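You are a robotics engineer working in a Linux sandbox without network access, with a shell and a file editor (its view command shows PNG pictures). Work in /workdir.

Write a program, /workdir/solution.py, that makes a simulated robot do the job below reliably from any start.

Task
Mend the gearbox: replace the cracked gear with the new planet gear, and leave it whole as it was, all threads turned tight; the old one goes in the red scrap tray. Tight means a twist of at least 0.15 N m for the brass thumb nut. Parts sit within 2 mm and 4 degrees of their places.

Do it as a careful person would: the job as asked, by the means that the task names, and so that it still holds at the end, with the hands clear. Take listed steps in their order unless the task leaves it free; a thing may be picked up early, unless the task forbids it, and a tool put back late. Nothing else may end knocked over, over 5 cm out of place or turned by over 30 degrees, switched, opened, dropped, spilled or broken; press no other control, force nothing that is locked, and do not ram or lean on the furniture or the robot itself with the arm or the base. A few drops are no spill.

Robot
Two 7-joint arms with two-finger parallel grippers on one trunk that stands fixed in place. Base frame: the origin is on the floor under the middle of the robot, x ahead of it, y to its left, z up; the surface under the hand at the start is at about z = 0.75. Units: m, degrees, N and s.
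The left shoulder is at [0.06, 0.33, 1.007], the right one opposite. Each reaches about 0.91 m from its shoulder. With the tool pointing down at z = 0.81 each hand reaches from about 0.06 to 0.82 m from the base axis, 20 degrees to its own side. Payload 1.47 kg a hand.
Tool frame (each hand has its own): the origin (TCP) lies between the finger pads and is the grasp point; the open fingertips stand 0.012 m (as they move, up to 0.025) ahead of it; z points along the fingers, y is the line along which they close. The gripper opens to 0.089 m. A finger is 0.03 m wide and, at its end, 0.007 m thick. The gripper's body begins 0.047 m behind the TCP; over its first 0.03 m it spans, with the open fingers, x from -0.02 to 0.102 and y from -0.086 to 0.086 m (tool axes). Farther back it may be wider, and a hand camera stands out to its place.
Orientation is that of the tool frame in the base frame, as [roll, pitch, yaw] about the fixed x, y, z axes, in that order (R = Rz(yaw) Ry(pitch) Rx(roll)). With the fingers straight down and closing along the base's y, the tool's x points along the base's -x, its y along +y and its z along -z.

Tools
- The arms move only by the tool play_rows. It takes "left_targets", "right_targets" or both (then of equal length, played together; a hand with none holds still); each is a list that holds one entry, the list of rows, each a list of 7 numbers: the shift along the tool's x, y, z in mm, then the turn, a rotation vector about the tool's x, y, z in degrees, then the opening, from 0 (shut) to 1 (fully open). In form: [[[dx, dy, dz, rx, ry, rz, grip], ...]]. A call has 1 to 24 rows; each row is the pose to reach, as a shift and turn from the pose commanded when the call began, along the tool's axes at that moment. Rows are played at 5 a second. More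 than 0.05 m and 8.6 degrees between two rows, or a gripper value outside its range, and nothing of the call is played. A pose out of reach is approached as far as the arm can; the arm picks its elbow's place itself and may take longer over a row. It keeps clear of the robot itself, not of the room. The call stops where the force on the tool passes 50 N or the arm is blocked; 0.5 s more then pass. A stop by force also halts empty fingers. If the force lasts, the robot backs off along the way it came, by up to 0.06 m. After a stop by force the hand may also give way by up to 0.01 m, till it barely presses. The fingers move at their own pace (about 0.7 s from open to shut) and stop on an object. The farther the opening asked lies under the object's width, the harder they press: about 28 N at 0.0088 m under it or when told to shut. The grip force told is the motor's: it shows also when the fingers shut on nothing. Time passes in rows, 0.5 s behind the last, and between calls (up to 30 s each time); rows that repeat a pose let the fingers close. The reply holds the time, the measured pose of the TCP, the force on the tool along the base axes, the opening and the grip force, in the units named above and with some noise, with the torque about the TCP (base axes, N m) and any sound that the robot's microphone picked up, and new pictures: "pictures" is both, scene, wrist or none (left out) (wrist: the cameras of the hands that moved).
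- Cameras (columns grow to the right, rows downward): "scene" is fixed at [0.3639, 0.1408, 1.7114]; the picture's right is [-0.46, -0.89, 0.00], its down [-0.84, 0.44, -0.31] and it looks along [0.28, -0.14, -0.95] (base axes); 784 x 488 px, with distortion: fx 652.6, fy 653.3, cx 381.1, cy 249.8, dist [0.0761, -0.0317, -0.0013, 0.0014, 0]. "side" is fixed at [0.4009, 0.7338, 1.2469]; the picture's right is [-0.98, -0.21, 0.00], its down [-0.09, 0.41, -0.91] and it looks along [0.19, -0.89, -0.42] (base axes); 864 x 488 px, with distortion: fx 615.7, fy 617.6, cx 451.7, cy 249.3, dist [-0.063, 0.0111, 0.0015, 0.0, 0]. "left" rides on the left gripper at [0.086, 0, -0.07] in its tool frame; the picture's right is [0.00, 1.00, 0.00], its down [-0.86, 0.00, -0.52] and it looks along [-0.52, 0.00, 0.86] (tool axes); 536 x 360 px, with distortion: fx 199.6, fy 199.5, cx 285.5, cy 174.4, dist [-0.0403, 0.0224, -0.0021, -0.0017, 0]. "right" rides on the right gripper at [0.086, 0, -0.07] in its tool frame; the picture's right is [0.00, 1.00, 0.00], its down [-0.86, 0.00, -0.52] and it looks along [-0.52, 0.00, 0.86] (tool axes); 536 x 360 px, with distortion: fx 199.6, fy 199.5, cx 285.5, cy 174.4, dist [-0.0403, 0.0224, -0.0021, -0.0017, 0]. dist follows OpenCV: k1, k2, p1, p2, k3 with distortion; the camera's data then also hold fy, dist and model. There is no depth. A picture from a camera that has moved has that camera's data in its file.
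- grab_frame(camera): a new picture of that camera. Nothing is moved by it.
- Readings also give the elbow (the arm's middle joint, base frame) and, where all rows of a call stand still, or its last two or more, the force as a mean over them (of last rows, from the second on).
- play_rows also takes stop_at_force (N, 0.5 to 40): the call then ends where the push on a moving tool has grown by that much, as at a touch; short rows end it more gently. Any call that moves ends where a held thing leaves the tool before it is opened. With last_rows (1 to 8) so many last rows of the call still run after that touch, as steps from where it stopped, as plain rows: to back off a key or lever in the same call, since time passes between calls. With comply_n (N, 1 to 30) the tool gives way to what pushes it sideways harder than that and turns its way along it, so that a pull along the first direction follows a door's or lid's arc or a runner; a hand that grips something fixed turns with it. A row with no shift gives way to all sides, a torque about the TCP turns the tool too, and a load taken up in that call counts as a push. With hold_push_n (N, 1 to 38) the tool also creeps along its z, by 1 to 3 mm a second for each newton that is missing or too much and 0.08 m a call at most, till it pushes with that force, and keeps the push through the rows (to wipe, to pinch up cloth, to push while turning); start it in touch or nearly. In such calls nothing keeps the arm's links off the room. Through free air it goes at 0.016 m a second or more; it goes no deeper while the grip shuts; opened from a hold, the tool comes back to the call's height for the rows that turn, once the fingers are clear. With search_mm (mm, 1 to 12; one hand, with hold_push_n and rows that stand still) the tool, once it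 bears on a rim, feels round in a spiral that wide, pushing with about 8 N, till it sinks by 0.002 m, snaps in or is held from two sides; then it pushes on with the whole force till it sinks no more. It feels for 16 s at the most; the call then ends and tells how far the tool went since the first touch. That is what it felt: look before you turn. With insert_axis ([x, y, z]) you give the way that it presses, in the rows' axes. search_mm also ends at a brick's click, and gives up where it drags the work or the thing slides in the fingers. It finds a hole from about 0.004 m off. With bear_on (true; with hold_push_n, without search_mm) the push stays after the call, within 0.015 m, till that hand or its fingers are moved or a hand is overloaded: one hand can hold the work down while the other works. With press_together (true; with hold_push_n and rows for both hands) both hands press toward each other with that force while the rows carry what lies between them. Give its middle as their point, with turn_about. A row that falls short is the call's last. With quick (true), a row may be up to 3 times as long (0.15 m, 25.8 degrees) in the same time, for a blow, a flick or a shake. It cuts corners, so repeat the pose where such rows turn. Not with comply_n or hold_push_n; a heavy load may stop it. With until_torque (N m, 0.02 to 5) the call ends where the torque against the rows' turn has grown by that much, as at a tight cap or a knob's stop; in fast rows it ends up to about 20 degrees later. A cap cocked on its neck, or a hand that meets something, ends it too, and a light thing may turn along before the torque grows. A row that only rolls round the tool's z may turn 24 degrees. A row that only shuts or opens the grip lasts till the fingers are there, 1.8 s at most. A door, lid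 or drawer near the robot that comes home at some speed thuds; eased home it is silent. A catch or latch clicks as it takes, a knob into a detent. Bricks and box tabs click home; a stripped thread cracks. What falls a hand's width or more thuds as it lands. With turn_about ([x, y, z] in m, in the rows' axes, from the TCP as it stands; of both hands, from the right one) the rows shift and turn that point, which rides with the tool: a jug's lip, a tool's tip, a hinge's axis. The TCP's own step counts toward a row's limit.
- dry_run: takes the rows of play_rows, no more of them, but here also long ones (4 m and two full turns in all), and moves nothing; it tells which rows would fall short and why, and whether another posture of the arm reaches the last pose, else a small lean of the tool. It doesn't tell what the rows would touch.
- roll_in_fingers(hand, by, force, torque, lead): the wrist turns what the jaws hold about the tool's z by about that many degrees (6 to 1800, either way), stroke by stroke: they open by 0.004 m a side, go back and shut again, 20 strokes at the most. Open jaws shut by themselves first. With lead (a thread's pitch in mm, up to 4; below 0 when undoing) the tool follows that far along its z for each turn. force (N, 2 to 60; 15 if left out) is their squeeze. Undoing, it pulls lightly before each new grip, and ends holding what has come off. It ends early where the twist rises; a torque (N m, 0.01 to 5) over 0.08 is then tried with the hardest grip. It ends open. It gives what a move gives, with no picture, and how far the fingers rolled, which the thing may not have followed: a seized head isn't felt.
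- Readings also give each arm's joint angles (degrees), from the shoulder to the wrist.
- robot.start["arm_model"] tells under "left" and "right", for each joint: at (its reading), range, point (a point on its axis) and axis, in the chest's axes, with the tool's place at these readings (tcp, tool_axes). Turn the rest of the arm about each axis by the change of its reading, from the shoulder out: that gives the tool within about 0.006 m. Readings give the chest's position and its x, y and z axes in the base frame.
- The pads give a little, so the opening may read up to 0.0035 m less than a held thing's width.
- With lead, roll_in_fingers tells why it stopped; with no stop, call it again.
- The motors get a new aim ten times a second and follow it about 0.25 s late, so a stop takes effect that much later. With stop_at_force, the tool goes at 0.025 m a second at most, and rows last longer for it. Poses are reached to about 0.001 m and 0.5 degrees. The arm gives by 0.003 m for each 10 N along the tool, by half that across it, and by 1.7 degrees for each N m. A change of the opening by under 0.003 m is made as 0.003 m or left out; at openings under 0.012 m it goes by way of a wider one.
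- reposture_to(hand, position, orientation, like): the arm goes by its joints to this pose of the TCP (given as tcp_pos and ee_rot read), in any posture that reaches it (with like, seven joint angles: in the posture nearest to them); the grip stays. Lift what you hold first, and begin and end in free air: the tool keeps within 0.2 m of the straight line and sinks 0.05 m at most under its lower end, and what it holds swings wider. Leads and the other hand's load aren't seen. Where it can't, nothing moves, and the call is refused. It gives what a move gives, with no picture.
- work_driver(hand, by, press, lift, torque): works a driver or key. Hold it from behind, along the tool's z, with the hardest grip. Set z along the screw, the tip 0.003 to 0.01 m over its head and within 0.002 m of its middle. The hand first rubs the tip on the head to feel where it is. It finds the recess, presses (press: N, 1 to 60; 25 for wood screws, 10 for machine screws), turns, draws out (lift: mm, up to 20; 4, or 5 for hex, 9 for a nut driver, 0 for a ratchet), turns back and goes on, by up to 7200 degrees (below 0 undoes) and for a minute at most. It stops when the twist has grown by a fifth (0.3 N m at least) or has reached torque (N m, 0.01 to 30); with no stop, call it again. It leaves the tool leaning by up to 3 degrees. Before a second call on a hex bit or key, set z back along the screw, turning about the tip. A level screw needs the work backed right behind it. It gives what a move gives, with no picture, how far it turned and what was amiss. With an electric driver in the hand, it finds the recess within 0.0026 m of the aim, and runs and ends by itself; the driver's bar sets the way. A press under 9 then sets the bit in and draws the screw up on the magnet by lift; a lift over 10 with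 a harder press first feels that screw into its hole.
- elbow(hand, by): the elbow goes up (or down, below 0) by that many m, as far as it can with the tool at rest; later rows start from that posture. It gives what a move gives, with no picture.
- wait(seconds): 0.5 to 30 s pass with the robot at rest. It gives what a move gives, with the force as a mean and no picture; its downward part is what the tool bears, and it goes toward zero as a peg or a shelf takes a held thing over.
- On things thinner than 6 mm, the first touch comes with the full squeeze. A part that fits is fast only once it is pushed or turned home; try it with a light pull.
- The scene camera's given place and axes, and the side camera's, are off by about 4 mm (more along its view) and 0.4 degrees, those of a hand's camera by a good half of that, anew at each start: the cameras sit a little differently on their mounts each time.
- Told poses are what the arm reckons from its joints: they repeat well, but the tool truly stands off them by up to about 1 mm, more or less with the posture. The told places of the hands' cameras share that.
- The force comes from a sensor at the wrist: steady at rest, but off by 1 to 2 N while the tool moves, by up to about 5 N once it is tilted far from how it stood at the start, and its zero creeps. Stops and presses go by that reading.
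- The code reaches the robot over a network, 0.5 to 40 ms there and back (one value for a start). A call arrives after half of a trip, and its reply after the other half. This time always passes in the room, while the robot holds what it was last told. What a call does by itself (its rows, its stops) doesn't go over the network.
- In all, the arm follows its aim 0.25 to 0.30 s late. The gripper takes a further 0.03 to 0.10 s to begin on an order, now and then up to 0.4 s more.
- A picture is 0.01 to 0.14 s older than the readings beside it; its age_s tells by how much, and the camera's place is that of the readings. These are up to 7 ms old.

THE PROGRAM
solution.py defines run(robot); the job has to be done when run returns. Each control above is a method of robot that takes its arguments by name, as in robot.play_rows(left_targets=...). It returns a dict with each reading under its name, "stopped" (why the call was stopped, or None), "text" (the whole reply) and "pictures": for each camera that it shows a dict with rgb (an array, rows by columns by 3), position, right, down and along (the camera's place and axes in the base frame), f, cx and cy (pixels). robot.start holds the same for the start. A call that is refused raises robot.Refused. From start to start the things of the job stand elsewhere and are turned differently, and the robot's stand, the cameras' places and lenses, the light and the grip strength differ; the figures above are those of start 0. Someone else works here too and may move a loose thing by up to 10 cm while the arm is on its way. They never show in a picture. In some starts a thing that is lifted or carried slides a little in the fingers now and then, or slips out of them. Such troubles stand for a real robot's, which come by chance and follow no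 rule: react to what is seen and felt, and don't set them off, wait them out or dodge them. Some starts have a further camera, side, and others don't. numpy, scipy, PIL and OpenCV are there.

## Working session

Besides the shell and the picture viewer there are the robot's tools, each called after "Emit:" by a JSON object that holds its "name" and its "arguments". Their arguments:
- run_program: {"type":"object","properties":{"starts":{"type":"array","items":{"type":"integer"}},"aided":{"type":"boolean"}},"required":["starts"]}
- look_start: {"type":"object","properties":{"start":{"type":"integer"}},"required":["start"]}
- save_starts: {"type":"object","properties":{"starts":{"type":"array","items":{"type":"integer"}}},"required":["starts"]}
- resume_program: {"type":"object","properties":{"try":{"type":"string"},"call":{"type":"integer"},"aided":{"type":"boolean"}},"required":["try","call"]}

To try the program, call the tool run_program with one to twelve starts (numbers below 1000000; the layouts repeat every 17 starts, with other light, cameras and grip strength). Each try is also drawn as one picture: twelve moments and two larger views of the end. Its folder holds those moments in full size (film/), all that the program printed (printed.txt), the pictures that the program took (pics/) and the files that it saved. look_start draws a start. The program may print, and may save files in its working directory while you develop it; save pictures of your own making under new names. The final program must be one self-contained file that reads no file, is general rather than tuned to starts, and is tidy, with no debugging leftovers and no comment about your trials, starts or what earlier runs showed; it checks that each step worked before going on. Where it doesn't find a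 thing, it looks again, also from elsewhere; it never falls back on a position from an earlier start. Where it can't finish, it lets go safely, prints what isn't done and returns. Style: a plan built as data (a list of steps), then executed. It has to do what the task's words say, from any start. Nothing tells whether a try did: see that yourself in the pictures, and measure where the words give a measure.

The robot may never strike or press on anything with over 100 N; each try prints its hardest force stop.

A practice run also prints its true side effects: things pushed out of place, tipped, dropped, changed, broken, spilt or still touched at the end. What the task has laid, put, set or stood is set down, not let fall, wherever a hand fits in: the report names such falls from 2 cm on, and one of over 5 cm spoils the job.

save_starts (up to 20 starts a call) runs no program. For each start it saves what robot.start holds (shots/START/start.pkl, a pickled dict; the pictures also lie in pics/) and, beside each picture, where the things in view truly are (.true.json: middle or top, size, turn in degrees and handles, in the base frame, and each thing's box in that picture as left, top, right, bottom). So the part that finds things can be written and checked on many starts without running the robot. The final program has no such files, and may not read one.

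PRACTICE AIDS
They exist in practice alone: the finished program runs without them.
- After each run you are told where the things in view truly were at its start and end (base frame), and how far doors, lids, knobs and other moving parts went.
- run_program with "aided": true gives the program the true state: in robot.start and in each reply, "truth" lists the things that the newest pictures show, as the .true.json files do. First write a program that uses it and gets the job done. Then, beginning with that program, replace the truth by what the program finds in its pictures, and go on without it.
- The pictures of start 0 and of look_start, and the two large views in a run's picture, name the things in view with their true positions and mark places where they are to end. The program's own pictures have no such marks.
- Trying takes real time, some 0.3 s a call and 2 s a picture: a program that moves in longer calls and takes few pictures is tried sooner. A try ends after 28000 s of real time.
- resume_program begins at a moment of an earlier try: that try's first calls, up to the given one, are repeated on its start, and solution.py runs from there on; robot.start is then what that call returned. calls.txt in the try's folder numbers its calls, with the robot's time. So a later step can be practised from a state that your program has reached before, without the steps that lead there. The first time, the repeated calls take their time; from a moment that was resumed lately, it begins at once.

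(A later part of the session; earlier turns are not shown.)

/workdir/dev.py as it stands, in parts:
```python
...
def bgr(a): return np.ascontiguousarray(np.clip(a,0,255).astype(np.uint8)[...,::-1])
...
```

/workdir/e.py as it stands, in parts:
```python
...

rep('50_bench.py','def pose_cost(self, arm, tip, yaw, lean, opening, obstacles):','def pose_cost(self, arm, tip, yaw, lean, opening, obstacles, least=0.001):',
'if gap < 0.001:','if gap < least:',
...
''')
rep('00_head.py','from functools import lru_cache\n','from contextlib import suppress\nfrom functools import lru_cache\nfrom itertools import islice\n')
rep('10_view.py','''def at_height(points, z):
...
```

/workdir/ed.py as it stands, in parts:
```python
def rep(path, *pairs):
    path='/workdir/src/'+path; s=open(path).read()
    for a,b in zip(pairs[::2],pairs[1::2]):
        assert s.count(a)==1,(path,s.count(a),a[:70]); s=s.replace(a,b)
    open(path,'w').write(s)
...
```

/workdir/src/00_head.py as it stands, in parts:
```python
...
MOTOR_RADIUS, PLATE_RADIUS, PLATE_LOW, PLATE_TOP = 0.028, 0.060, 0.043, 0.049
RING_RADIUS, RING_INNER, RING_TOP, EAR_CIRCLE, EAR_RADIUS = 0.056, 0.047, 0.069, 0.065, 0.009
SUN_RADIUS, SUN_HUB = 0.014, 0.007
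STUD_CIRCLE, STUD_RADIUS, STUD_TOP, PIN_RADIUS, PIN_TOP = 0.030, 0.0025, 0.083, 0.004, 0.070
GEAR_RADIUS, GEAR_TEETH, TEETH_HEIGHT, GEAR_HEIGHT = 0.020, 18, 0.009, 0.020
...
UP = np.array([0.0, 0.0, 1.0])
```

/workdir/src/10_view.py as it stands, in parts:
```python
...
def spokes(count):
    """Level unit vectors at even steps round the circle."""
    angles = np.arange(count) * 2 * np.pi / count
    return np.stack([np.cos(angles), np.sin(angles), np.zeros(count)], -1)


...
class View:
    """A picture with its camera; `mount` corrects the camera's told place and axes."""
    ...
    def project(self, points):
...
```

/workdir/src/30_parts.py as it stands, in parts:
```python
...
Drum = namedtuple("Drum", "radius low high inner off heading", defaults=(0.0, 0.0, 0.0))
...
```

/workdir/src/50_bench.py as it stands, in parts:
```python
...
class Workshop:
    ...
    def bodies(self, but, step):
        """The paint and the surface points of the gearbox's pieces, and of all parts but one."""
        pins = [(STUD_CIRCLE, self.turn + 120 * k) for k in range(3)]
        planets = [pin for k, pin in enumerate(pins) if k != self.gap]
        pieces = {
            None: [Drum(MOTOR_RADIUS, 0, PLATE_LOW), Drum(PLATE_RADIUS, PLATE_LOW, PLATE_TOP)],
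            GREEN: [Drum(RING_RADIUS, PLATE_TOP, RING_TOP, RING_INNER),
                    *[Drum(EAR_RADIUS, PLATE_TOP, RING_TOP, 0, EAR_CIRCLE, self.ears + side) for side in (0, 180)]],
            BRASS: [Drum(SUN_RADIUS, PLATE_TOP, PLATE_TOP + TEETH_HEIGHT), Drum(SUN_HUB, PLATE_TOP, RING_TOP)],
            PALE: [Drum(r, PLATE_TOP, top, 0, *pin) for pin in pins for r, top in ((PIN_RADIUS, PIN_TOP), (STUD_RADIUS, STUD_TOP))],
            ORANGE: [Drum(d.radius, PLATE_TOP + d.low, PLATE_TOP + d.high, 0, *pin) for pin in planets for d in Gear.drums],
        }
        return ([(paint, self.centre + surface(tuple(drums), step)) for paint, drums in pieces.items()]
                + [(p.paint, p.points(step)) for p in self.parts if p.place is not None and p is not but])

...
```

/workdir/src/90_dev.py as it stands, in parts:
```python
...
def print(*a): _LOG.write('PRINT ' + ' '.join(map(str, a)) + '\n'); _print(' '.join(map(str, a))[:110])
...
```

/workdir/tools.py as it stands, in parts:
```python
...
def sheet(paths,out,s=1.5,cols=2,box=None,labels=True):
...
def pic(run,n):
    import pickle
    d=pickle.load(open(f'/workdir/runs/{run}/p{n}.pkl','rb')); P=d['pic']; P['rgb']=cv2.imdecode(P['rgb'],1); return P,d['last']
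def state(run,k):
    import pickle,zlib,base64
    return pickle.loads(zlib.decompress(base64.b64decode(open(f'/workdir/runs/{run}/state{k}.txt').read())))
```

```bash
cd /workdir && cat src/90_dev.py build.py summ.py ed.py dev.py tools.py t_fit.py; cat inject.py x_data.py surveys.py; ls runs | head -80
```

```text
# ======== development harness (not part of the final program)
import pickle as _pk, base64 as _b64, traceback as _tb, time as _time, io as _io
_LOG = open('log.txt', 'w', buffering=1)
def _r(v):
    if isinstance(v, np.ndarray): return np.array2string(v * (1000 if v.shape == (3,) else 1), precision=1, suppress_small=True, max_line_width=300, threshold=12)
    if isinstance(v, (float, np.floating)): return f'{v:.4g}'
    if isinstance(v, (list, tuple)): return '(' + ','.join(_r(x) for x in v[:6]) + ')'
    if isinstance(v, (Part, Arm)): return v.name.replace('the ', '')
    if isinstance(v, Rotation): return 'axis' + np.array2string(v.apply(UP), precision=2)
    if isinstance(v, View): return f"pic{v.picture.get('_n')}"
    if isinstance(v, Workshop) or callable(v): return ''
    return str(v)[:80]
class _Proxy:
    def __init__(s, robot): s._robot, s.n, s.start, s.Refused, s.truth, s.t, s.elb = robot, 0, robot.start, robot.Refused, {}, 0, 0
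    def __getattr__(s, name):
        def call(**k):
            o = getattr(s._robot, name)(**k); s.n += 1; s.t = o.get('time', s.t)
            h = k.get('hand') or ('left' if 'left_targets' in k else 'right')
            line = f"    #{s.n} t{s.t:.0f} {name[:4]} "
            if h + '_tcp_pos' in o:
                rows = k.get(h + '_targets', [[[]]])[0]
                line += f"{h[0]} n{len(rows)} {np.round(rows[-1], 1).tolist()} -> {np.round(np.array(o[h + '_tcp_pos']) * 1000, 1).tolist()} {o[h + '_ee_rot']} F{o[h + '_force']} T{o[h + '_torque'][2]} w{o[h + '_gripper_width'] * 1000:.1f} j7 {o[h + '_joint angles'][6]} ey {o[h + '_elbow'][1]}"
                s.elb = min(s.elb, o['right_elbow'][1])
            line += ' ' + ' '.join(f'{a}={b}' for a, b in k.items() if a not in ('left_targets', 'right_targets', 'position', 'orientation', 'like', 'hand'))
            extra = ' | '.join(l for l in o['text'].split('\n') if l and not l.startswith(('left_', 'right_', 'chest', 'time', 'left j', 'right j', 'truth', 'picture', 'Picture')))
            _LOG.write(line + (' || ' + extra[:330] if extra else '') + '\n')
            for c, P in (o.get('pictures') or {}).items():
                P['_n'] = s.n
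                _pk.dump({'pic': {**P, 'rgb': cv2.imencode('.png', P['rgb'])[1]}, 'last': {a: b for a, b in o.items() if a not in ('pictures', 'arm_model')}}, open(f'p{s.n}.pkl', 'wb'))
                if o.get('truth'): _LOG.write('      truth ' + '; '.join(f"{t['name'][:7]} {[round(1000 * x) for x in t['centre']]} {t['yaw']:.0f}/{t['tilt']:.0f}" for t in o['truth'] if 'centre' in t and t['name'].split()[-1] in ('gear', 'nut', 'cover', 'tray')) + '\n')
            return o
        return call
def _trace(owner, name):
    f = owner[name] if isinstance(owner, dict) else owner.__dict__[name]
    def g(*a, **k):
        t = _time.process_time()
        try: out = f(*a, **k)
        except Exception as e:
            _LOG.write(f"  {name}({','.join(_r(x) for x in a)}) !! {e!r}\n"); raise
        _LOG.write(f"  {name}({','.join(_r(x) for x in a)}) = {_r(out)} [{_time.process_time() - t:.1f}s]\n")
        return out
    owner.__setitem__(name, g) if isinstance(owner, dict) else setattr(owner, name, g)
for _o, _names in [(globals(), TRACE_FUNCS), (Workshop, TRACE_SHOP)] + [(c, 'measure measure_held hints teeth') for c in (Part, Nut, Gear, Cover, Tray)]:
    for _n in _names.split():
        if _n in (_o if isinstance(_o, dict) else _o.__dict__): _trace(_o, _n)
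def _dump(shop):
    ids = {id(x): ('part', i) for i, x in enumerate(shop.parts)}; ids.update({id(x): ('arm', i) for i, x in enumerate(shop.arms)})
    def enc(v):
        if id(v) in ids: return {'@': ids[id(v)]}
        if isinstance(v, dict): return {'D': [(enc(a), enc(b)) for a, b in v.items()]}
        if isinstance(v, list): return [enc(x) for x in v]
        return v
    keep = lambda o: {k: enc(v) for k, v in vars(o).items() if k not in ('robot', 'readings', 'grid') and not isinstance(v, View)}
    return [keep(o) for o in (shop, *shop.arms, *shop.parts)]
def _restore(shop, state):
    objs = [shop, *shop.arms, *shop.parts]; T = {'part': list(shop.parts), 'arm': list(shop.arms)}
    def dec(v):
        if isinstance(v, dict): return T[v['@'][0]][v['@'][1]] if '@' in v else {dec(a): dec(b) for a, b in v['D']}
        return [dec(x) for x in v] if isinstance(v, list) else v
    for o, d in zip(objs, state): vars(o).update({k: dec(v) for k, v in d.items() if k != 'paint'})
    t = np.arange(-160, 161) * 0.002
    shop.grid = shop.centre + np.stack([*np.meshgrid(t, t), np.zeros((321, 321))], -1)
_attempt, _run, _make_plan, _step = attempt, run, make_plan, [0]
def make_plan(swapped=False): return _make_plan(True) if swapped else _make_plan()[FIRST:LAST]
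def attempt(shop, step, arguments):
    import zlib
    i = FIRST + _step[0]; _step[0] += 1
    if STATE and i == FIRST: _restore(shop, _pk.loads(zlib.decompress(_b64.b64decode(STATE))))
    _LOG.write(f'STEP {i} {step.__name__}{arguments} after call {shop.robot.n} t{shop.robot.t:.0f}\n')
    open(f'state{i}.txt', 'w').write(_b64.b64encode(zlib.compress(_pk.dumps(_dump(shop)))).decode())
    return _attempt(shop, globals().get('dev_' + step.__name__, step), arguments)
_print = print
def print(*a): _LOG.write('PRINT ' + ' '.join(map(str, a)) + '\n'); _print(' '.join(map(str, a))[:110])
def run(robot):
    p = _Proxy(robot); p.n = CALL0
    try: _run(p)
    except Exception: _LOG.write(_tb.format_exc()); _print(_tb.format_exc()[-300:])
    _print(f't={p.t:.0f} calls={p.n} right elbow min {p.elb}')
#!/usr/bin/env python3
"""build.py final | build.py dev [last=N] [from=runs/X:step] [extra=file]"""
import sys,glob,re
src=''.join(open(f).read() for f in sorted(glob.glob('/workdir/src/[0-8]*.py')))
if sys.argv[1]=='dev':
    o=dict(a.split('=') for a in sys.argv[2:]); first,state,call=0,None,0
    if 'from' in o:
        d,first=o['from'].split(':'); first=int(first); state=open(f'{d}/state{first}.txt').read()
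        call=int(re.search(rf'STEP {first} .* after call (\d+)',open(d+'/log.txt').read()).group(1)); print('resume',d,'call',call)
    src+=f"\nFIRST,LAST,CALL0,STATE={first},{o.get('last')},{call},{state!r}\n"
    src+="TRACE_FUNCS='calibrate on_thread look_into_gearbox present twist_home fit_pose survey best_pinch take_stray retrieve'\nTRACE_SHOP='free_spot look_closely locate take set_down'\n"
    if 'extra' in o: src+=open(o['extra']).read()
    src+=open('/workdir/src/90_dev.py').read()
compile(src,'solution.py','exec'); open('/workdir/solution.py','w').write(src); print(len(src.splitlines()),'lines')
#!/usr/bin/env python3
import sys,glob,re
for d in sorted(glob.glob(f'runs/{sys.argv[1]}_start*'),key=lambda d:int(d.split('start')[1])):
    L=open(d+'/log.txt').read().split('\n'); step=''; ev=[]
    for l in L:
        if l.startswith('STEP'): step=l.split()[1]
        elif l.startswith('PRINT'): ev.append(f'[{step}] '+l[6:].split('; not done')[0])
        elif 'leant' in l or 'blocked' in l or 'out of reach' in l: ev.append(f'[{step}] {l.split()[0]} '+l.split('||')[1][:70])
        elif l.startswith('Traceback'): ev.append(f'[{step}] CRASH '+L[-2])
    tw=re.findall(r'twist_home.* = (\S+)','\n'.join(L)); srch=len(re.findall('search_mm=','\n'.join(L)))
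    print(d[5:],'twist',[round(float(t),2) for t in tw],'searches',srch,'|',' '.join(ev))
def rep(path, *pairs):
    path='/workdir/src/'+path; s=open(path).read()
    for a,b in zip(pairs[::2],pairs[1::2]):
        assert s.count(a)==1,(path,s.count(a),a[:70]); s=s.replace(a,b)
    open(path,'w').write(s)
def between(path, start, end, new):
    path='/workdir/src/'+path; s=open(path).read()
    assert s.count(start)==1,(path,s.count(start),start); i=s.index(start); j=s.index(end,i+len(start)) if end else len(s)
    open(path,'w').write(s[:i]+new+s[j:])
import glob,pickle,json,sys
exec(''.join(open(f).read() for f in sorted(glob.glob('/workdir/src/[0-8]*.py'))))
from tools import *
def load(p): return pickle.load(open(p,'rb'))
def bgr(a): return np.ascontiguousarray(np.clip(a,0,255).astype(np.uint8)[...,::-1])
def truth(d,name): return [t for t in d['last']['truth'] if t['name']==name]
S8=[1,2,4,6,8,9,10,13,14,15,16,17]
import cv2, numpy as np
def crop(path, box, s, out):
    im=cv2.imread(path); l,t,r,b=box
    cv2.imwrite(out, cv2.resize(im[t:b,l:r],None,fx=s,fy=s,interpolation=cv2.INTER_CUBIC))
def sheet(paths,out,s=1.5,cols=2,box=None,labels=True):
    ims=[]
    for p in paths:
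        im=cv2.imread(p) if isinstance(p,str) else p
        if box: l,t,r,b=box; im=im[t:b,l:r]
        im=cv2.resize(im,None,fx=s,fy=s,interpolation=cv2.INTER_CUBIC)
        if labels and isinstance(p,str): cv2.putText(im,p.split('/')[-1][:-4],(4,16),0,0.5,(0,255,255),1)
        ims.append(im)
    H=max(i.shape[0] for i in ims); W=max(i.shape[1] for i in ims)
    ims=[cv2.copyMakeBorder(i,0,H-i.shape[0],0,W-i.shape[1],0) for i in ims]
    while len(ims)%cols: ims.append(ims[0]*0)
    cv2.imwrite(out,np.vstack([np.hstack(ims[i:i+cols]) for i in range(0,len(ims),cols)]))
def pic(run,n):
    import pickle
    d=pickle.load(open(f'/workdir/runs/{run}/p{n}.pkl','rb')); P=d['pic']; P['rgb']=cv2.imdecode(P['rgb'],1); return P,d['last']
def state(run,k):
    import pickle,zlib,base64
    return pickle.loads(zlib.decompress(base64.b64decode(open(f'/workdir/runs/{run}/state{k}.txt').read())))
from dev import *
import surveys as S, time, sys, re
from multiprocessing import Pool
def scene(s):
    class R: start={}
    P,l=pic(s['run'],s['ns'][0]); R.start=l; shop=Workshop(R); st=state(s['run'],4)[0]
    shop.centre,shop.turn,shop.ears,shop.bare=st['centre'],st['turn'],st['ears'],st['bare']; shop.clutter=st['clutter']*[1,1,0]+UP*shop.centre[2]; shop.main.leans=(-55,25)
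    t=np.arange(-160,161)*0.002; shop.grid=shop.centre+np.stack([*np.meshgrid(t,t),np.zeros((321,321))],-1)
    T=[t for t in l['truth'] if 'centre' in t]
    part={'cover':shop.cover,'new gear':shop.new_gear,'cracked gear':shop.old_gear}.get(s['name'],shop.nuts[0])
    shop.gap=int(np.argmin([apart(shop.stud(k,0),shop.centre+.03*unit(120)) for k in range(3)]))
    def put(p,t):
        if p is not part and t['tilt']<20: p.place,p.turn=np.array(t['centre'])-UP*p.height/2,t['yaw']+(90 if p is shop.cover else 0)
    nuts=[t for t in T if t['name'].startswith('brass') and np.linalg.norm(t['centre']-s['c'])>.004]
    for p,t in zip(shop.nuts[::-1],nuts): put(p,t)
    for t in T:
        if t['name']=='gearbox cover': put(shop.cover,t)
        if t['name']=='red scrap tray': put(shop.tray,t)
        if t['name']=='cracked gear': put(shop.old_gear,t)
    return shop,part,[View(pic(s['run'],n)[0],s['mount']) for n in s['ns']]
def one(i):
    s=SS[i]; shop,part,views=scene(s); t=time.process_time()
    gs=list(likely_places(shop,part,views,s['inj'])); t1=time.process_time()
    out=f"{i} {s['name'][:7]} r{apart(s['c'],shop.centre)*1000:.0f} z{s['c'][2]} guesses {[int(np.linalg.norm(g-s['c'])*1000) for g in gs]} {t1-t:.1f}s"
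    for g in gs[:2]:
        sc,pl,ro=fit_pose(shop,part,views,g); c=pl+ro.apply(UP*part.height/2)
        if g is gs[0]: part.lay(pl,ro); out+=f" tilt {s['tilt']:.0f}->{np.degrees(np.arccos(part.axis[2])):.0f} err {np.round((c-s['c'])*1000,1)}"
        out+=f" sc {sc:.2f}"
    if 'PINCH' in os.environ:
        if s['c'][2]<.82 and apart(s['c'],shop.centre)<.045: shop.cover.place=None; [setattr(n,'place',None) for n in shop.nuts[1:]]
        t=time.process_time(); p=best_pinch(shop,part)
        out+=' None' if p is None else f"\n    cost {p.cost:.0f} {p.arm.name} d{np.round(pointing_down(p.yaw,p.lean).inv().apply(p.tip-part.posed(UP*(part.drums[0].low+part.drums[0].high)/2))*1000)} swing {p.arm.swing(p.tip,p.yaw):.0f} lean {p.lean} tipped {part.tipped(p.yaw):.0f} w{p.width*1000:.0f}"
        out+=f' {time.process_time()-t:.1f}s'
    return out
SS=S.surveys('013')
if __name__=='__main__':
    idx=[int(a) for a in sys.argv[1:]] or range(len(SS))
    print('\n'.join(Pool(2).map(one,idx,1)))
# ---- dev only: lets go of a carried part on purpose, to practise the recovery
_rng = np.random.default_rng(0)
_DROP = {'at': None}
_play = Arm.play
def _play_inject(self, rows, **options):
    if self.held and not self.held.fitted and _DROP['at'] is not None and np.any(np.array(rows) != 0) and 'hold_push_n' not in options:
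        cost = len(rows) * (2 if 'stop_at_force' in options and np.linalg.norm(rows[0][:3]) > 6 else 1) + 2
        if _DROP['at'] < cost:
            k = min(int(_DROP['at'] * (len(rows) + 2) / cost), len(rows)); _DROP['at'] = None
            rows = (list(rows) + [rows[-1]] * 3)[:min(k + 2, 24)]; g = (self.span + 0.005) / self.STROKE
            r = self.robot.play_rows(**{f"{self.name}_targets": [[[*map(float, row), 0.0 if i < k else g] for i, row in enumerate(rows)]]})
            _LOG.write(f'INJECTED drop of {self.held.name} at {_r(self.tip)} row {k}\n')
            self.readings.update(r); self.follow(1.0); self.opening = 0.0
            return _play(self, [[0, 0, -25, 0, 0, 0]] if self.tip[2] < .86 else [np.zeros(6)]) and _play(self, [np.zeros(6)])
        _DROP['at'] -= cost
    return _play(self, rows, **options)
Arm.play = _play_inject
# ---- dev only: lets go of a carried part on purpose, to practise the recovery
_rng = np.random.default_rng(0)
_DROP = {'at': None}
_play = Arm.play
def _play_inject(self, rows, **options):
    if self.held and not self.held.fitted and _DROP['at'] is not None and np.any(np.array(rows) != 0) and 'hold_push_n' not in options:
        cost = len(rows) * (2 if 'stop_at_force' in options and np.linalg.norm(rows[0][:3]) > 6 else 1) + 2
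        if _DROP['at'] < cost:
            k = min(int(_DROP['at'] * (len(rows) + 2) / cost), len(rows)); _DROP['at'] = None
            rows = (list(rows) + [rows[-1]] * 3)[:min(k + 2, 24)]; g = (self.span + 0.005) / self.STROKE
            r = self.robot.play_rows(**{f"{self.name}_targets": [[[*map(float, row), 0.0 if i < k else g] for i, row in enumerate(rows)]]})
            _LOG.write(f'INJECTED drop of {self.held.name} at {_r(self.tip)} row {k}\n')
            self.readings.update(r); self.follow(1.0); self.opening = 0.0
            return _play(self, [[0, 0, -25, 0, 0, 0]] if self.tip[2] < .86 else [np.zeros(6)]) and _play(self, [np.zeros(6)])
        _DROP['at'] -= cost
    return _play(self, rows, **options)
Arm.play = _play_inject
def _truth_of(shop, part, view):
    T = shop.main.readings['truth']
    key = {'Nut': 'brass', 'Cover': 'gearbox cover'}.get(type(part).__name__) or ('cracked' if part.cracked else 'planet')
    known = [p.place for p in shop.parts if p is not part and type(p) is type(part) and p.place is not None and key == 'brass']
    if key == 'planet': known = [shop.stud(k, 0) for k in range(3) if k != shop.gap]
    T = [t for t in T if t['name'].startswith(key) and 'centre' in t and all(apart(t['centre'], k) > 0.006 for k in known)]
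    return T[0] if T else None
def _survey(shop, part):
    arm = shop.main; arm.opening = 1.0
    arm.rise(shop.ceiling); look_into_gearbox(shop); t = _truth_of(shop, part, None)
    if t is None:
        for v in shop.overviews(arm):
            t = _truth_of(shop, part, None)
            if t: break
    if t is None: return _LOG.write(f'LOST {part.name}\n')
    c, ns = np.array(t['centre']), []; arm.opening = 1.0
    swings = (30, 120, 210, 300) if arm.swing(arm.tip, arm.yaw) < 180 else (300, 210, 120, 30)
    for swing in swings:
        yaw = arm.yaw_at(c, swing); arm.travel(at(c - 0.015 * unit(yaw), shop.ceiling + 0.01), yaw); ns.append(arm.look().picture['_n'])
    part.place, part.astray, part.info = c - UP * part.height / 2, False, t
    _LOG.write(f"SURVEY {part.name} | {ns} | {t['centre']} | {t['yaw']} | {t['tilt']} | {shop.cover.fitted}\n")
def _dropping(shop, part, lo, hi, f, *a):
    _DROP['at'] = _rng.uniform(lo, hi)
    try: f(*a)
    except Again as e: _LOG.write(f'{e}\n')
    _DROP['at'] = None
    if shop.main.held: shop.put_aside(shop.main)
    else: _survey(shop, part)
def dev_take_off_nut(shop, k):
    global _rng
    _rng = np.random.default_rng(int(abs(shop.centre[0]) * 1e8) + k)
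    _dropping(shop, shop.nuts[k], 0, 8, take_off_nut, shop, k)
def dev_scrap_cracked_gear(shop):
    for n in shop.nuts:
        if apart(n.place, shop.centre) < 0.06: _survey(shop, n)
    g = shop.old_gear; yaw = gear_yaw(shop, g)
    lift_out(shop, g, g.place - g.set_back * unit(yaw) + UP * (TEETH_HEIGHT + 0.002), yaw)
    _dropping(shop, g, 0, 4, shop.put_aside, shop.main)
def dev_fit_new_gear(shop):
    g = shop.new_gear; yaw = gear_yaw(shop, g); shop.fetch(g); arm = shop.main
    seat = shop.stud(shop.gap, PLATE_TOP); p = seat + _rng.uniform(0, .07) * unit(heading(arm.tip - seat))
    arm.travel(at(p, shop.passing_height(arm)), yaw)
    _dropping(shop, g, 0, 1, arm.move, at(seat, arm.tip[2]))
def dev_fit_cover(shop):
    g = shop.cover; shop.fetch(g); arm = shop.main
    seat = shop.centre; p = seat + _rng.uniform(0, .11) * unit(heading(g.place - seat)); yaw = arm.yaw
    arm.travel(at(arm.tip_for(p, yaw), shop.passing_height(arm)), yaw)
    _dropping(shop, g, 0, 1, arm.move, at(arm.tip_for(seat, yaw), arm.tip[2]))
from dev import *
import re,glob,os
def surveys(pat='01[3-9]'):
    out=[]
    for r in sorted(glob.glob(f'runs/{pat}_start*')):
        if not os.path.exists(r+'/state4.txt'): continue
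        L=open(r+'/log.txt').read(); r=r[5:]
        for m in re.finditer(r'SURVEY the (.*)',L):
            name,ns,c,yaw,tilt,cov=m.group(1).split(' | '); st=state(r,4)
            inj=re.findall(r'INJECTED drop of .* at \[(.*?)\]',L[:m.start()])
            out.append(dict(run=r,name=name,ns=eval(ns),c=np.array(eval(c)),yaw=float(yaw),tilt=float(tilt),cover=cov=='True',mount=st[1]['mount'],centre=st[0]['centre'],turn=st[0]['turn'],inj=np.array(inj[-1].split(),float)/1000))
    return out
if __name__=='__main__':
    ims=[]
    for i,s in enumerate(surveys()):
        print(i,s['run'][4:],s['name'],f"from r{apart(s['inj'],s['centre'])*1000:.0f} z{s['inj'][2]:.3f} -> r{apart(s['c'],s['centre'])*1000:.0f} z{s['c'][2]} tilt {s['tilt']:.0f}")
        if s['tilt']>3:
            for n in s['ns'][::2]:
                P,l=pic(s['run'],n); v=View(P,s['mount']); u,w=v.project(s['c']).round().astype(int); h=75 if 'cover' in s['name'] else 36
                im=cv2.copyMakeBorder(bgr(P['rgb']),99,99,99,99,0)[w+99-h:w+99+h,u+99-h:u+99+h]; im=cv2.resize(im,(200,200),interpolation=cv2.INTER_CUBIC)
                cv2.putText(im,str(i),(4,16),0,0.5,(0,255,255),1); ims.append(im)
    sheet(ims,'v/a.png',s=1,cols=6)
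002_start0
003_start0
004_start0
005_start0
006_start0
007_start0
008_start1
008_start10
008_start13
008_start14
008_start15
008_start16
008_start17
008_start2
008_start4
008_start6
008_start8
008_start9
009_start1
009_start12
009_start7
010_start7
011_start1
012_start0
012_start1
012_start12
012_start7
013_start0
013_start1
013_start10
013_start11
013_start13
013_start14
013_start16
013_start3
013_start5
013_start6
013_start7
013_start9
014_start10
014_start13
014_start14
014_start15
014_start16
014_start2
014_start3
014_start4
014_start5
014_start6
014_start8
014_start9
```

```bash
cd /workdir && grep -n "look_into_gearbox\|^STEP" runs/014_start2/log.txt | cut -c1-120; ls runs/014_start2/*.pkl | tr '\n' ' ' | sed 's/runs\/014_start2\///g'; python3 - <<'E'
from dev import *
P,l=pic('014_start2',sorted(int(f.split('/p')[-1][:-4]) for f in glob.glob('runs/014_start2/p*.pkl'))[10])
for t in l['truth']: print({k:v for k,v in t.items() if k!='box'})
E
```

```text
1:STEP 0 tuck_elbows[] after call 0 t0
4:STEP 1 find_gearbox[] after call 2 t4
10:STEP 2 measure_gearbox[] after call 5 t7
34:STEP 3 take_stock[] after call 20 t30
69:STEP 4 take_off_nut[0] after call 29 t45
133:STEP 5 take_off_nut[1] after call 83 t130
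199:STEP 6 take_off_nut[2] after call 139 t218
264:STEP 7 take_off_cover[] after call 194 t307
278:STEP 8 find_cracked_gear[] after call 205 t324
282:  look_into_gearbox() = pic207 [0.0s]
285:STEP 9 scrap_cracked_gear[] after call 207 t329
344:STEP 10 fit_new_gear[] after call 246 t398
399:STEP 11 fit_cover[] after call 278 t461
428:STEP 12 screw_on_nut[0] after call 297 t493
494:STEP 13 screw_on_nut[1] after call 351 t585
564:STEP 14 screw_on_nut[2] after call 409 t683
647:STEP 15 stand_back[] after call 475 t794
p11.pkl p14.pkl p207.pkl p211.pkl p228.pkl p23.pkl p238.pkl p246.pkl p25.pkl p251.pkl p260.pkl p262.pkl p27.pkl p270.pkl p282.pkl p29.pkl p290.pkl p300.pkl p308.pkl p355.pkl p363.pkl p411.pkl p419.pkl p429.pkl p5.pkl p7.pkl {'name': 'sun gear', 'centre': [0.586, 0.08, 0.811], 'size': [0.028, 0.028, 0.02], 'yaw': -88.0, 'tilt': 0, 'foot_top_z': [0.801, 0.821]}
{'name': 'planet gear', 'centre': [0.616, 0.08, 0.811], 'size': [0.04, 0.039, 0.02], 'yaw': 10.0, 'tilt': 0, 'foot_top_z': [0.801, 0.821]}
{'name': 'planet gear', 'centre': [0.574, -0.02, 0.762], 'size': [0.04, 0.039, 0.02], 'yaw': 117.0, 'tilt': 0, 'foot_top_z': [0.752, 0.772]}
{'name': 'planet gear', 'centre': [0.571, 0.054, 0.811], 'size': [0.04, 0.039, 0.02], 'yaw': -111.0, 'tilt': 0, 'foot_top_z': [0.801, 0.821]}
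{'name': 'ring gear', 'centre': [0.586, 0.081, 0.811], 'size': [0.148, 0.112, 0.02], 'yaw': -90.0, 'tilt': 0, 'foot_top_z': [0.801, 0.821]}
{'name': 'gearbox cover', 'centre': [0.527, 0.23, 0.756], 'size': [0.112, 0.112, 0.008], 'yaw': -80.0, 'tilt': 0, 'foot_top_z': [0.752, 0.76]}
{'name': 'brass thumb nut', 'centre': [0.627, 0.211, 0.759], 'size': [0.023, 0.023, 0.015], 'yaw': -86.0, 'tilt': 0, 'foot_top_z': [0.752, 0.767]}
{'name': 'brass thumb nut', 'centre': [0.487, 0.14, 0.759], 'size': [0.023, 0.023, 0.015], 'yaw': -87.0, 'tilt': 0, 'foot_top_z': [0.752, 0.767]}
{'name': 'brass thumb nut', 'centre': [0.487, 0.009, 0.759], 'size': [0.023, 0.023, 0.015], 'yaw': -115.0, 'tilt': 0, 'foot_top_z': [0.752, 0.767]}
{'name': 'cracked gear', 'centre': [0.426, 0.16, 0.76], 'size': [0.04, 0.039, 0.02], 'yaw': 129.0, 'tilt': 0, 'foot_top_z': [0.75, 0.77]}
{'name': 'scrap', 'top': [0.716, -0.09, 0.756], 'size': [0.094, 0.069], 'yaw': -90.0}
{'name': 'nozzle case', 'centre': [0.471, 0.415, 0.773], 'size': [0.021, 0.04, 0.046], 'yaw': -90.0, 'tilt': 0, 'foot_top_z': [0.75, 0.796]}
{'name': 'glue stick', 'centre': [0.561, 0.415, 0.793], 'size': [0.026, 0.026, 0.086], 'yaw': -90.0, 'tilt': 0, 'foot_top_z': [0.75, 0.836]}
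{'name': 'grease pot', 'centre': [0.471, 0.495, 0.771], 'size': [0.041, 0.041, 0.043], 'yaw': -90.0, 'tilt': 0, 'foot_top_z': [0.75, 0.793]}
{'name': 'cleaner bottle', 'centre': [0.561, 0.495, 0.8], 'size': [0.032, 0.032, 0.1], 'yaw': -90.0, 'tilt': 0, 'foot_top_z': [0.75, 0.85]}
{'name': 'red scrap tray', 'centre': [0.716, -0.09, 0.763], 'size': [0.1, 0.075, 0.022], 'yaw': -90.0, 'tilt': 0, 'foot_top_z': [0.752, 0.774]}
```

```bash
cd /workdir && cat > t_ring.py <<'E'
from dev import *
ims=[]
for run,ns in (('014_start2',(207,270,290)),):
    st=state(run,10); c=st[0]['centre']
    for n in ns:
        P,l=pic(run,n); v=View(P,st[1]['mount']); u,w=v.project(c+UP*.06).round().astype(int); h=100; s=4
        im=cv2.copyMakeBorder(bgr(P['rgb']),200,200,200,200,0)[w+200-h:w+200+h,u+200-h:u+200+h]
        im=cv2.resize((255*(im/255.)**.7).astype(np.uint8),None,fx=s,fy=s,interpolation=cv2.INTER_CUBIC)
        for r,z,col in ((.056,.069,(0,0,255)),(.051,.069,(0,255,255)),(.047,.058,(255,0,255))):
            for p in (v.project(c+UP*z+r*spokes(36))-[u-h-.5,w-h-.5])*s: cv2.circle(im,tuple(p.astype(int)),1,col,-1)
        ims.append(im)
sheet(ims[:2],'v/a.png',s=1,cols=2)
E
python3 t_ring.py
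```

```text
(no output)
```

View /workdir/v/a.png

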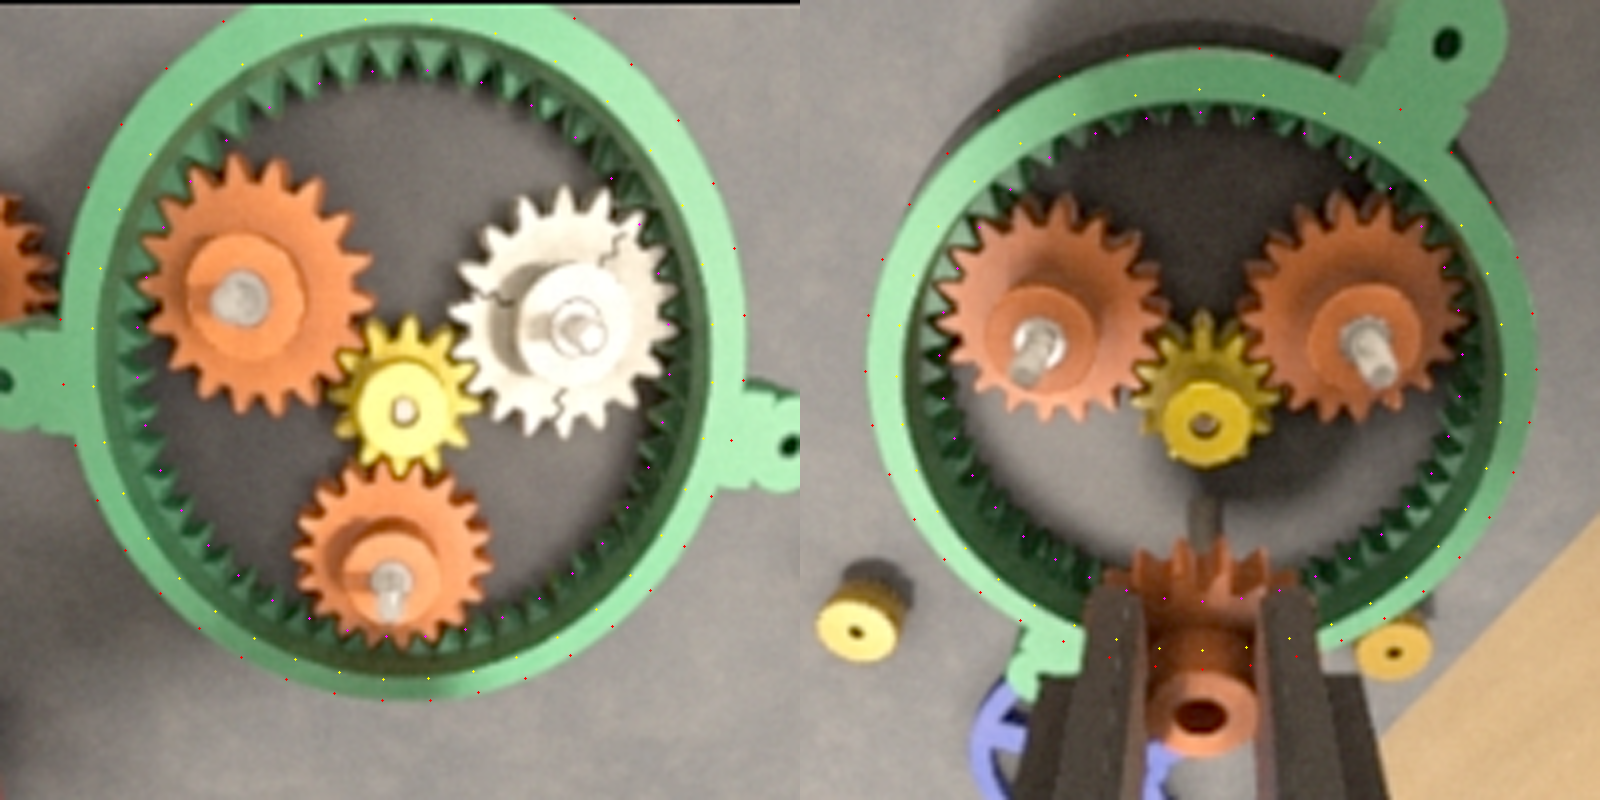

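```bash
cd /workdir && export OMP_NUM_THREADS=1 && python3 - <<'E'
from ed import *
rep('00_head.py','RING_RADIUS, RING_INNER, RING_TOP, EAR_CIRCLE, EAR_RADIUS = 0.056, 0.047, 0.069, 0.065, 0.009','RING_RADIUS, RING_WALL, RING_TEETH, RING_TOP = 0.056, 0.0503, 0.046, 0.069\nEAR_CIRCLE, EAR_RADIUS = 0.065, 0.009',
 'SUN_RADIUS, SUN_HUB = 0.014, 0.007','SUN_RADIUS, SUN_HUB = 0.014, 0.0065')
rep('50_bench.py','GREEN: [Drum(RING_RADIUS, PLATE_TOP, RING_TOP, RING_INNER),','GREEN: [Drum(RING_RADIUS, PLATE_TOP, RING_TOP, RING_WALL), Drum(RING_WALL, PLATE_TOP, PLATE_TOP + TEETH_HEIGHT, RING_TEETH),')
E
PINCH=1 python3 t_fit.py 0 3 5 7 9; for s in 8 10; do grep -n -B7 "slipped" runs/014_start$s/log.txt | cut -c1-210 | head -12; done; grep -n -B3 slipped runs/01[0-2]_start12/log.txt runs/009_start12/log.txt | cut -c1-230 | head -12
```

```text
0 first n r33 z0.811 guesses [5, 12, 22, 22] 0.1s tilt 35->29 err [-0.9  0.3 -0.7] sc 0.97 sc 0.94 None 2.0s
3 first n r32 z0.811 guesses [8, 13, 21, 12] 0.1s tilt 39->34 err [-0.6  0.8 -0.7] sc 0.93 sc 0.88 None 1.5s
5 first n r36 z0.811 guesses [6, 14, 21, 12] 0.1s tilt 38->47 err [-1.7 -0.7  1.7] sc 0.80 sc 0.75 None 1.0s
7 first n r36 z0.811 guesses [6, 16, 21, 15] 0.1s tilt 37->45 err [-1.7 -0.7  1.6] sc 0.81 sc 0.78 None 1.1s
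9 first n r36 z0.81 guesses [14, 6, 25, 52] 0.1s tilt 21->23 err [-1.7 -0.9  1.5] sc 0.93 sc 0.88 None 2.9s
415-    #288 t476 play l n1 [20.1, -0.5, -0.2, -0.0, -0.0, 0.4, 0.3] -> [552.6, 234.9, 890.2] [-180.0, -0.1, -170.3] F[0.1, -0.3, -0.4] T0.0 w26.9 j7 -155.8 ey 0.3269 
416-    #289 t481 play l n11 [0.0, -0.1, 108.0, 0.0, -0.0, -0.0, 0.3] -> [552.5, 234.1, 781.8] [-180.0, -0.1, -170.3] F[-0.1, -0.3, -0.2] T0.0 w26.9 j7 -151.3 ey 0.332 stop_at_force=6
417-    #290 t483 play l n11 [-0.0, 0.0, 11.0, 0.0, -0.0, -0.0, 0.3] -> [553.0, 234.3, 777.0] [-180.0, -0.1, -170.3] F[-0.2, -0.3, 0.0] T0.0 w26.9 j7 -151.0 ey 0.3319 stop_at_force=2.5 || stopped in row 7 (left
418-    #291 t484 play l n1 [0.5, 0.2, -2.0, 0.0, -0.1, -0.0, 0.3] -> [551.9, 234.1, 779.0] [-180.0, -0.1, -170.3] F[0.0, -0.3, -0.3] T0.0 w26.9 j7 -151.1 ey 0.3321 
419-    #292 t485 play l n1 [0.0, 0.0, 0.0, 0.0, 0.0, 0.0, 0.0] -> [551.8, 234.1, 778.9] [-179.9, 0.4, -170.3] F[0.1, -0.3, -0.2] T0.0 w16.8 j7 -150.9 ey 0.332 
420-  take(,cover,(0.09335,left,[552.5 234.4 752.1],9.706,0)) = None [0.0s]
421-    #293 t487 play l n7 [0.4, -0.2, -198.1, -0.0, -0.4, 0.0, 0.0] -> [550.7, 234.0, 976.8] [-179.9, 0.4, -170.3] F[0.0, -0.4, -0.4] T0.0 w0.0 j7 -157.6 ey 0.3237  || heard: thud | stopped in row 7 (left han
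422:  present(,[586.4  80.3 822.1],-0.01941) !! Again('the cover slipped out of the fingers')
423:PRINT trying again: the cover slipped out of the fingers
266-    #196 t311 play l n5 [-0.1, -0.0, 41.6, -0.0, -0.0, 0.0, 0.3] -> [612.0, 31.8, 849.7] [179.8, 0.0, -179.9] F[0.2, 0.0, 0.0] T0.0 w24.9 j7 -158.6 ey 0.1951 stop_at_force=6
267-    #197 t312 play l n1 [0.0, 0.0, 0.0, 0.0, 0.0, 0.0, 0.0] -> [612.0, 30.7, 849.7] [-180.0, 0.0, 180.0] F[0.3, -2.3, 0.3] T-0.01 w16.8 j7 -158.7 ey 0.1951 
268-    #198 t314 play l n4 [-0.1, -0.1, -20.4, 0.0, -0.0, 0.0, 0.0] -> [612.2, 31.8, 869.4] [179.8, 0.0, -179.9] F[0.2, 0.5, -0.7] T0.0 w16.8 j7 -158.9 ey 0.1948 stop_at_force=12
269-  free_spot(,cover,(left),[526.6 180.8 752.5]) = [526.6 180.8 752.5] [0.0s]
270-    #199 t315 play l n6 [61.1, 154.1, 0.1, 0.0, 0.0, -10.1, 0.0] -> [550.6, 185.9, 869.6] [-179.9, 0.2, -169.9] F[0.2, -0.1, -0.5] T0.0 w16.8 j7 -159.4 ey 0.268 
271-    #200 t316 play l n2 [-0.1, -0.1, 59.8, -0.0, 0.0, 0.0, 0.0] -> [551.4, 185.9, 810.4] [-179.9, 0.3, -169.9] F[-0.1, 0.0, 0.0] T0.0 w16.8 j7 -163.0 ey 0.2469 
272-    #201 t318 play l n3 [0.0, -0.1, 26.1, -0.0, 0.0, 0.0, 0.0] -> [551.4, 186.1, 785.0] [180.0, 0.3, -169.9] F[0.4, 0.7, 2.2] T0.0 w0.0 j7 -164.3 ey 0.2411 stop_at_force=6 || stopped in row 3 (left hand): t
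273:  set_down(,left,[526.6 180.8 752.5]) !! Again('the cover slipped out of the fingers')
274:PRINT trying again: the cover slipped out of the fingers
--
398-    #276 t458 play l n1 [20.2, -0.3, 0.1, -0.0, -0.1, 0.0, 0.4] -> [646.0, 150.7, 890.5] [-179.9, -0.1, 100.1] F[0.1, -0.3, -0.1] T-0.01 w36.0 j7 92.0 ey 0.146 
399-    #277 t463 play l n11 [-0.0, 0.0, 108.0, -0.0, -0.0, 0.0, 0.4] -> [645.5, 150.9, 782.7] [-179.8, -0.2, 100.1] F[0.3, -0.3, -0.5] T-0.01 w36.0 j7 88.5 ey 0.1288 stop_at_force=6
runs/012_start12/log.txt-244-    #187 t303 play l n1 [0.0, 0.0, -3.0, 0.0, 0.0, 0.0, 0.0] -> [621.0, 4.1, 867.1] [179.8, 0.0, 125.9] F[0.0, -0.1, -0.4] T0.0 w22.7 j7 137.9 ey 0.135 
runs/012_start12/log.txt-245-  on_thread(left) = False [0.0s]
runs/012_start12/log.txt-246-    #188 t304 play l n1 [0.4, 0.1, -23.5, 0.1, -0.0, -0.0, 0.0] -> [620.9, 4.9, 890.1] [179.8, 0.0, 125.8] F[0.0, -0.2, 0.2] T0.0 w0.0 j7 138.5 ey 0.1399  || stopped in row 1 (left hand): the held thin
runs/012_start12/log.txt:247:PRINT trying again: the third nut slipped out of the fingers
```

```bash
cd /workdir && grep -n -A6 "def passing_height" src_v2/50_bench.py; grep -n -A10 "^def present" src_v2/60_steps.py; grep -n "slipped\|INJ" runs/014_start*/log.txt | cut -c1-140;  sed -n 400,440p runs/014_start8/log.txt | cut -c1-250 | grep -v truth
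```

```text
186:    def passing_height(self, arm):
187-        """Height of the fingertips at which the part in the hand just clears the gearbox."""
188-        hanging = 2 * arm.held.radius if arm.held.astray else max(arm.tip[2] - arm.grasp()[0][2], 0.004)
189-        return self.obstacles(but=arm.held)[:, 2].max() + 0.005 + hanging
190-
191-    def take(self, part, grip):
192-        """Take a part off the bench: feel for what lies beside the grip, and shut the fingers just above that."""
236:def present(shop, place, yaw):
237-    """Bring the part in the main hand over a place, just above the studs, and see how it lies in the fingers."""
238-    arm, part = shop.main, shop.main.held
239-    arm.travel(at(arm.tip_for(place, yaw), shop.passing_height(arm)), yaw)
240-    found = part.measure_held(arm.glance(), *arm.grasp())
241-    if found is None:
242-        part.astray = True
243-        raise Again(f"{part.name} does not lie right in the fingers")
244-    arm.note_grasp(*found)
245-
246-
runs/014_start10/log.txt:273:  set_down(,left,[526.6 180.8 752.5]) !! Again('the cover slipped out of the fingers')
runs/014_start10/log.txt:274:PRINT trying again: the cover slipped out of the fingers
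runs/014_start10/log.txt:405:  present(,[616.6  30.7 835.5],307.7) !! Again('the first nut slipped out of the fingers')
runs/014_start10/log.txt:406:PRINT trying again: the first nut slipped out of the fingers
runs/014_start8/log.txt:422:  present(,[586.4  80.3 822.1],-0.01941) !! Again('the cover slipped out of the fingers')
runs/014_start8/log.txt:423:PRINT trying again: the cover slipped out of the fingers
    #279 t463 play l n3 [-0.6, 0.3, -86.9, -0.0, 0.0, 0.0, 0.0] -> [611.8, 79.2, 976.7] [-180.0, 0.4, 180.0] F[-0.4, -0.2, -0.9] T0.0 w16.8 j7 -148.8 ey 0.2872 
    #280 t464 play l n6 [60.0, 154.9, -0.6, -0.0, 0.5, -10.0, 0.0] -> [552.7, 234.5, 977.2] [180.0, -0.3, -170.2] F[-0.5, -0.4, -0.8] T0.0 w16.8 j7 -157.7 ey 0.324 
    #281 t466 play l n6 [-0.1, -0.0, 168.3, 0.0, -0.0, -0.0, 0.0] -> [553.0, 234.5, 808.6] [180.0, -0.1, -170.3] F[0.0, -0.4, -0.6] T0.0 w16.8 j7 -152.8 ey 0.3299 
    #282 t468 play l n3 [0.1, 0.0, 26.0, 0.0, -0.0, -0.0, 0.0] -> [552.9, 234.4, 783.5] [180.0, -0.2, -170.3] F[0.0, -0.1, 0.4] T-0.01 w16.8 j7 -151.7 ey 0.3299 stop_at_force=6
    #283 t470 play l n13 [0.1, 0.0, 12.1, 0.0, -0.0, -0.0, 0.0] -> [552.9, 234.4, 779.5] [180.0, -0.1, -170.3] F[0.2, -0.3, 0.0] T0.01 w16.8 j7 -151.5 ey 0.3301 stop_at_force=2.5 || stopped in row 7 (left hand): the force on the tool changed by as mu
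    #284 t471 play l n1 [0.0, 0.0, 0.0, 0.0, 0.0, 0.0, 0.3] -> [552.9, 234.4, 779.5] [180.0, -0.1, -170.3] F[0.1, -0.3, -0.3] T0.0 w26.9 j7 -151.5 ey 0.3301 
    #285 t472 play l n4 [0.2, 0.0, -110.6, -0.0, 0.0, 0.0, 0.3] -> [551.9, 234.3, 889.5] [-180.0, -0.1, -170.2] F[0.1, -0.2, -0.8] T0.0 w26.9 j7 -155.7 ey 0.3271 
  set_down(,left,[526.4 230.3 752.1]) = None [0.0s]
    #286 t474 play l n1 [-19.8, 0.7, -0.1, 0.0, -0.1, -0.3, 0.4] -> [572.1, 238.4, 889.4] [-180.0, -0.1, -169.8] F[0.1, -0.3, -0.2] T0.0 w36.1 j7 -155.4 ey 0.3298 
    #287 t474 play l n2 [0.0, 0.0, 0.0, 0.0, 0.0, 0.0, 0.4] -> [572.1, 238.5, 889.5] [-180.0, -0.1, -169.8] F[0.0, -0.3, -0.2] T-0.01 w36.1 j7 -155.4 ey 0.3298 pictures=wrist
  hints(cover,pic287,[526.8 230.4 752.1],0.018,0.001) = ([526.8 229.4 752.1]) [0.0s]
  measure(cover,pic287,[526.8 230.4 752.1],0.018) = ([526.8 230.  752.1],9.706) [0.1s]
  look_closely(,cover,[526.8 230.4 752.8]) = (pic287,True) [0.1s]
  locate(,cover) = pic287 [0.1s]
    #288 t476 play l n1 [20.1, -0.5, -0.2, -0.0, -0.0, 0.4, 0.3] -> [552.6, 234.9, 890.2] [-180.0, -0.1, -170.3] F[0.1, -0.3, -0.4] T0.0 w26.9 j7 -155.8 ey 0.3269 
    #289 t481 play l n11 [0.0, -0.1, 108.0, 0.0, -0.0, -0.0, 0.3] -> [552.5, 234.1, 781.8] [-180.0, -0.1, -170.3] F[-0.1, -0.3, -0.2] T0.0 w26.9 j7 -151.3 ey 0.332 stop_at_force=6
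    #290 t483 play l n11 [-0.0, 0.0, 11.0, 0.0, -0.0, -0.0, 0.3] -> [553.0, 234.3, 777.0] [-180.0, -0.1, -170.3] F[-0.2, -0.3, 0.0] T0.0 w26.9 j7 -151.0 ey 0.3319 stop_at_force=2.5 || stopped in row 7 (left hand): the force on the tool changed by as 
    #291 t484 play l n1 [0.5, 0.2, -2.0, 0.0, -0.1, -0.0, 0.3] -> [551.9, 234.1, 779.0] [-180.0, -0.1, -170.3] F[0.0, -0.3, -0.3] T0.0 w26.9 j7 -151.1 ey 0.3321 
    #292 t485 play l n1 [0.0, 0.0, 0.0, 0.0, 0.0, 0.0, 0.0] -> [551.8, 234.1, 778.9] [-179.9, 0.4, -170.3] F[0.1, -0.3, -0.2] T0.0 w16.8 j7 -150.9 ey 0.332 
  take(,cover,(0.09335,left,[552.5 234.4 752.1],9.706,0)) = None [0.0s]
    #293 t487 play l n7 [0.4, -0.2, -198.1, -0.0, -0.4, 0.0, 0.0] -> [550.7, 234.0, 976.8] [-179.9, 0.4, -170.3] F[0.0, -0.4, -0.4] T0.0 w0.0 j7 -157.6 ey 0.3237  || heard: thud | stopped in row 7 (left hand): the held thing left the tool; the comman
  present(,[586.4  80.3 822.1],-0.01941) !! Again('the cover slipped out of the fingers')
PRINT trying again: the cover slipped out of the fingers
    #294 t488 play l n3 [-21.2, 0.2, 86.9, -0.1, 0.4, -0.0, 0.4] -> [571.9, 237.2, 890.6] [-179.9, 0.2, -170.4] F[0.1, -0.3, -0.4] T0.0 w36.1 j7 -155.6 ey 0.33 
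    #295 t489 play l n2 [0.0, 0.0, 0.0, 0.0, 0.0, 0.0, 0.4] -> [571.6, 237.6, 890.0] [-179.9, 0.2, -170.3] F[0.0, -0.4, -0.3] T0.0 w36.1 j7 -155.6 ey 0.33 pictures=wrist
  hints(cover,pic295,[526.8 230.  752.1],0.018,0.001) = ([526.8 230.  752.1]) [0.0s]
  measure(cover,pic295,[526.8 230.  752.1],0.018) = ([527.  230.2 752.1],9.272) [0.1s]
  look_closely(,cover,[526.8 230.  752.2]) = (pic295,True) [0.1s]
  locate(,cover) = pic295 [0.1s]
    #296 t490 play l n1 [19.6, 0.1, 0.0, -0.0, 0.1, 0.4, 0.3] -> [553.0, 235.1, 889.9] [-179.9, 0.1, -170.8] F[0.2, -0.2, -0.3] T-0.01 w26.9 j7 -156.1 ey 0.3279 
    #297 t495 play l n11 [0.1, -0.1, 108.0, -0.0, 0.0, -0.0, 0.3] -> [552.2, 234.6, 782.3] [-179.9, 0.1, -170.8] F[0.3, -0.2, 0.0] T0.0 w26.9 j7 -151.5 ey 0.3331 stop_at_force=6
    #298 t497 play l n12 [-0.1, -0.0, 11.0, -0.0, 0.0, -0.0, 0.3] -> [552.7, 234.1, 777.2] [-179.9, 0.1, -170.8] F[0.2, -0.4, 0.0] T0.0 w26.9 j7 -151.1 ey 0.333 stop_at_force=2.5 || stopped in row 8 (left hand): the force on the tool changed by as mu
    #299 t498 play l n1 [-0.0, 0.3, -2.0, -0.1, 0.1, -0.1, 0.3] -> [552.5, 235.4, 779.2] [-179.9, 0.1, -170.8] F[0.0, -0.3, -0.4] T-0.01 w26.9 j7 -151.4 ey 0.334 
    #300 t499 play l n1 [0.0, 0.0, 0.0, 0.0, 0.0, 0.0, 0.0] -> [552.6, 235.3, 779.4] [180.0, -0.3, -170.8] F[0.1, -0.5, -0.2] T-0.01 w16.8 j7 -151.6 ey 0.334 
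  take(,cover,(0.1022,left,[552.7 234.4 752.1],9.272,0)) = None [0.0s]
    #301 t501 play l n7 [0.1, 0.6, -197.9, -0.0, 0.3, 0.1, 0.0] -> [552.9, 235.1, 976.7] [-180.0, -0.5, -170.7] F[0.3, -0.1, -0.8] T0.0 w16.8 j7 -158.0 ey 0.3249 
    #302 t503 play l n6 [-34.2, -161.7, -0.3, -0.0, -0.3, 9.2, 0.0] -> [612.5, 81.5, 977.0] [179.9, -0.1, 180.0] F[0.3, -0.3, -0.3] T0.0 w16.8 j7 -148.2 ey 0.291 
    #303 t503 grab  camera=left || taken
```

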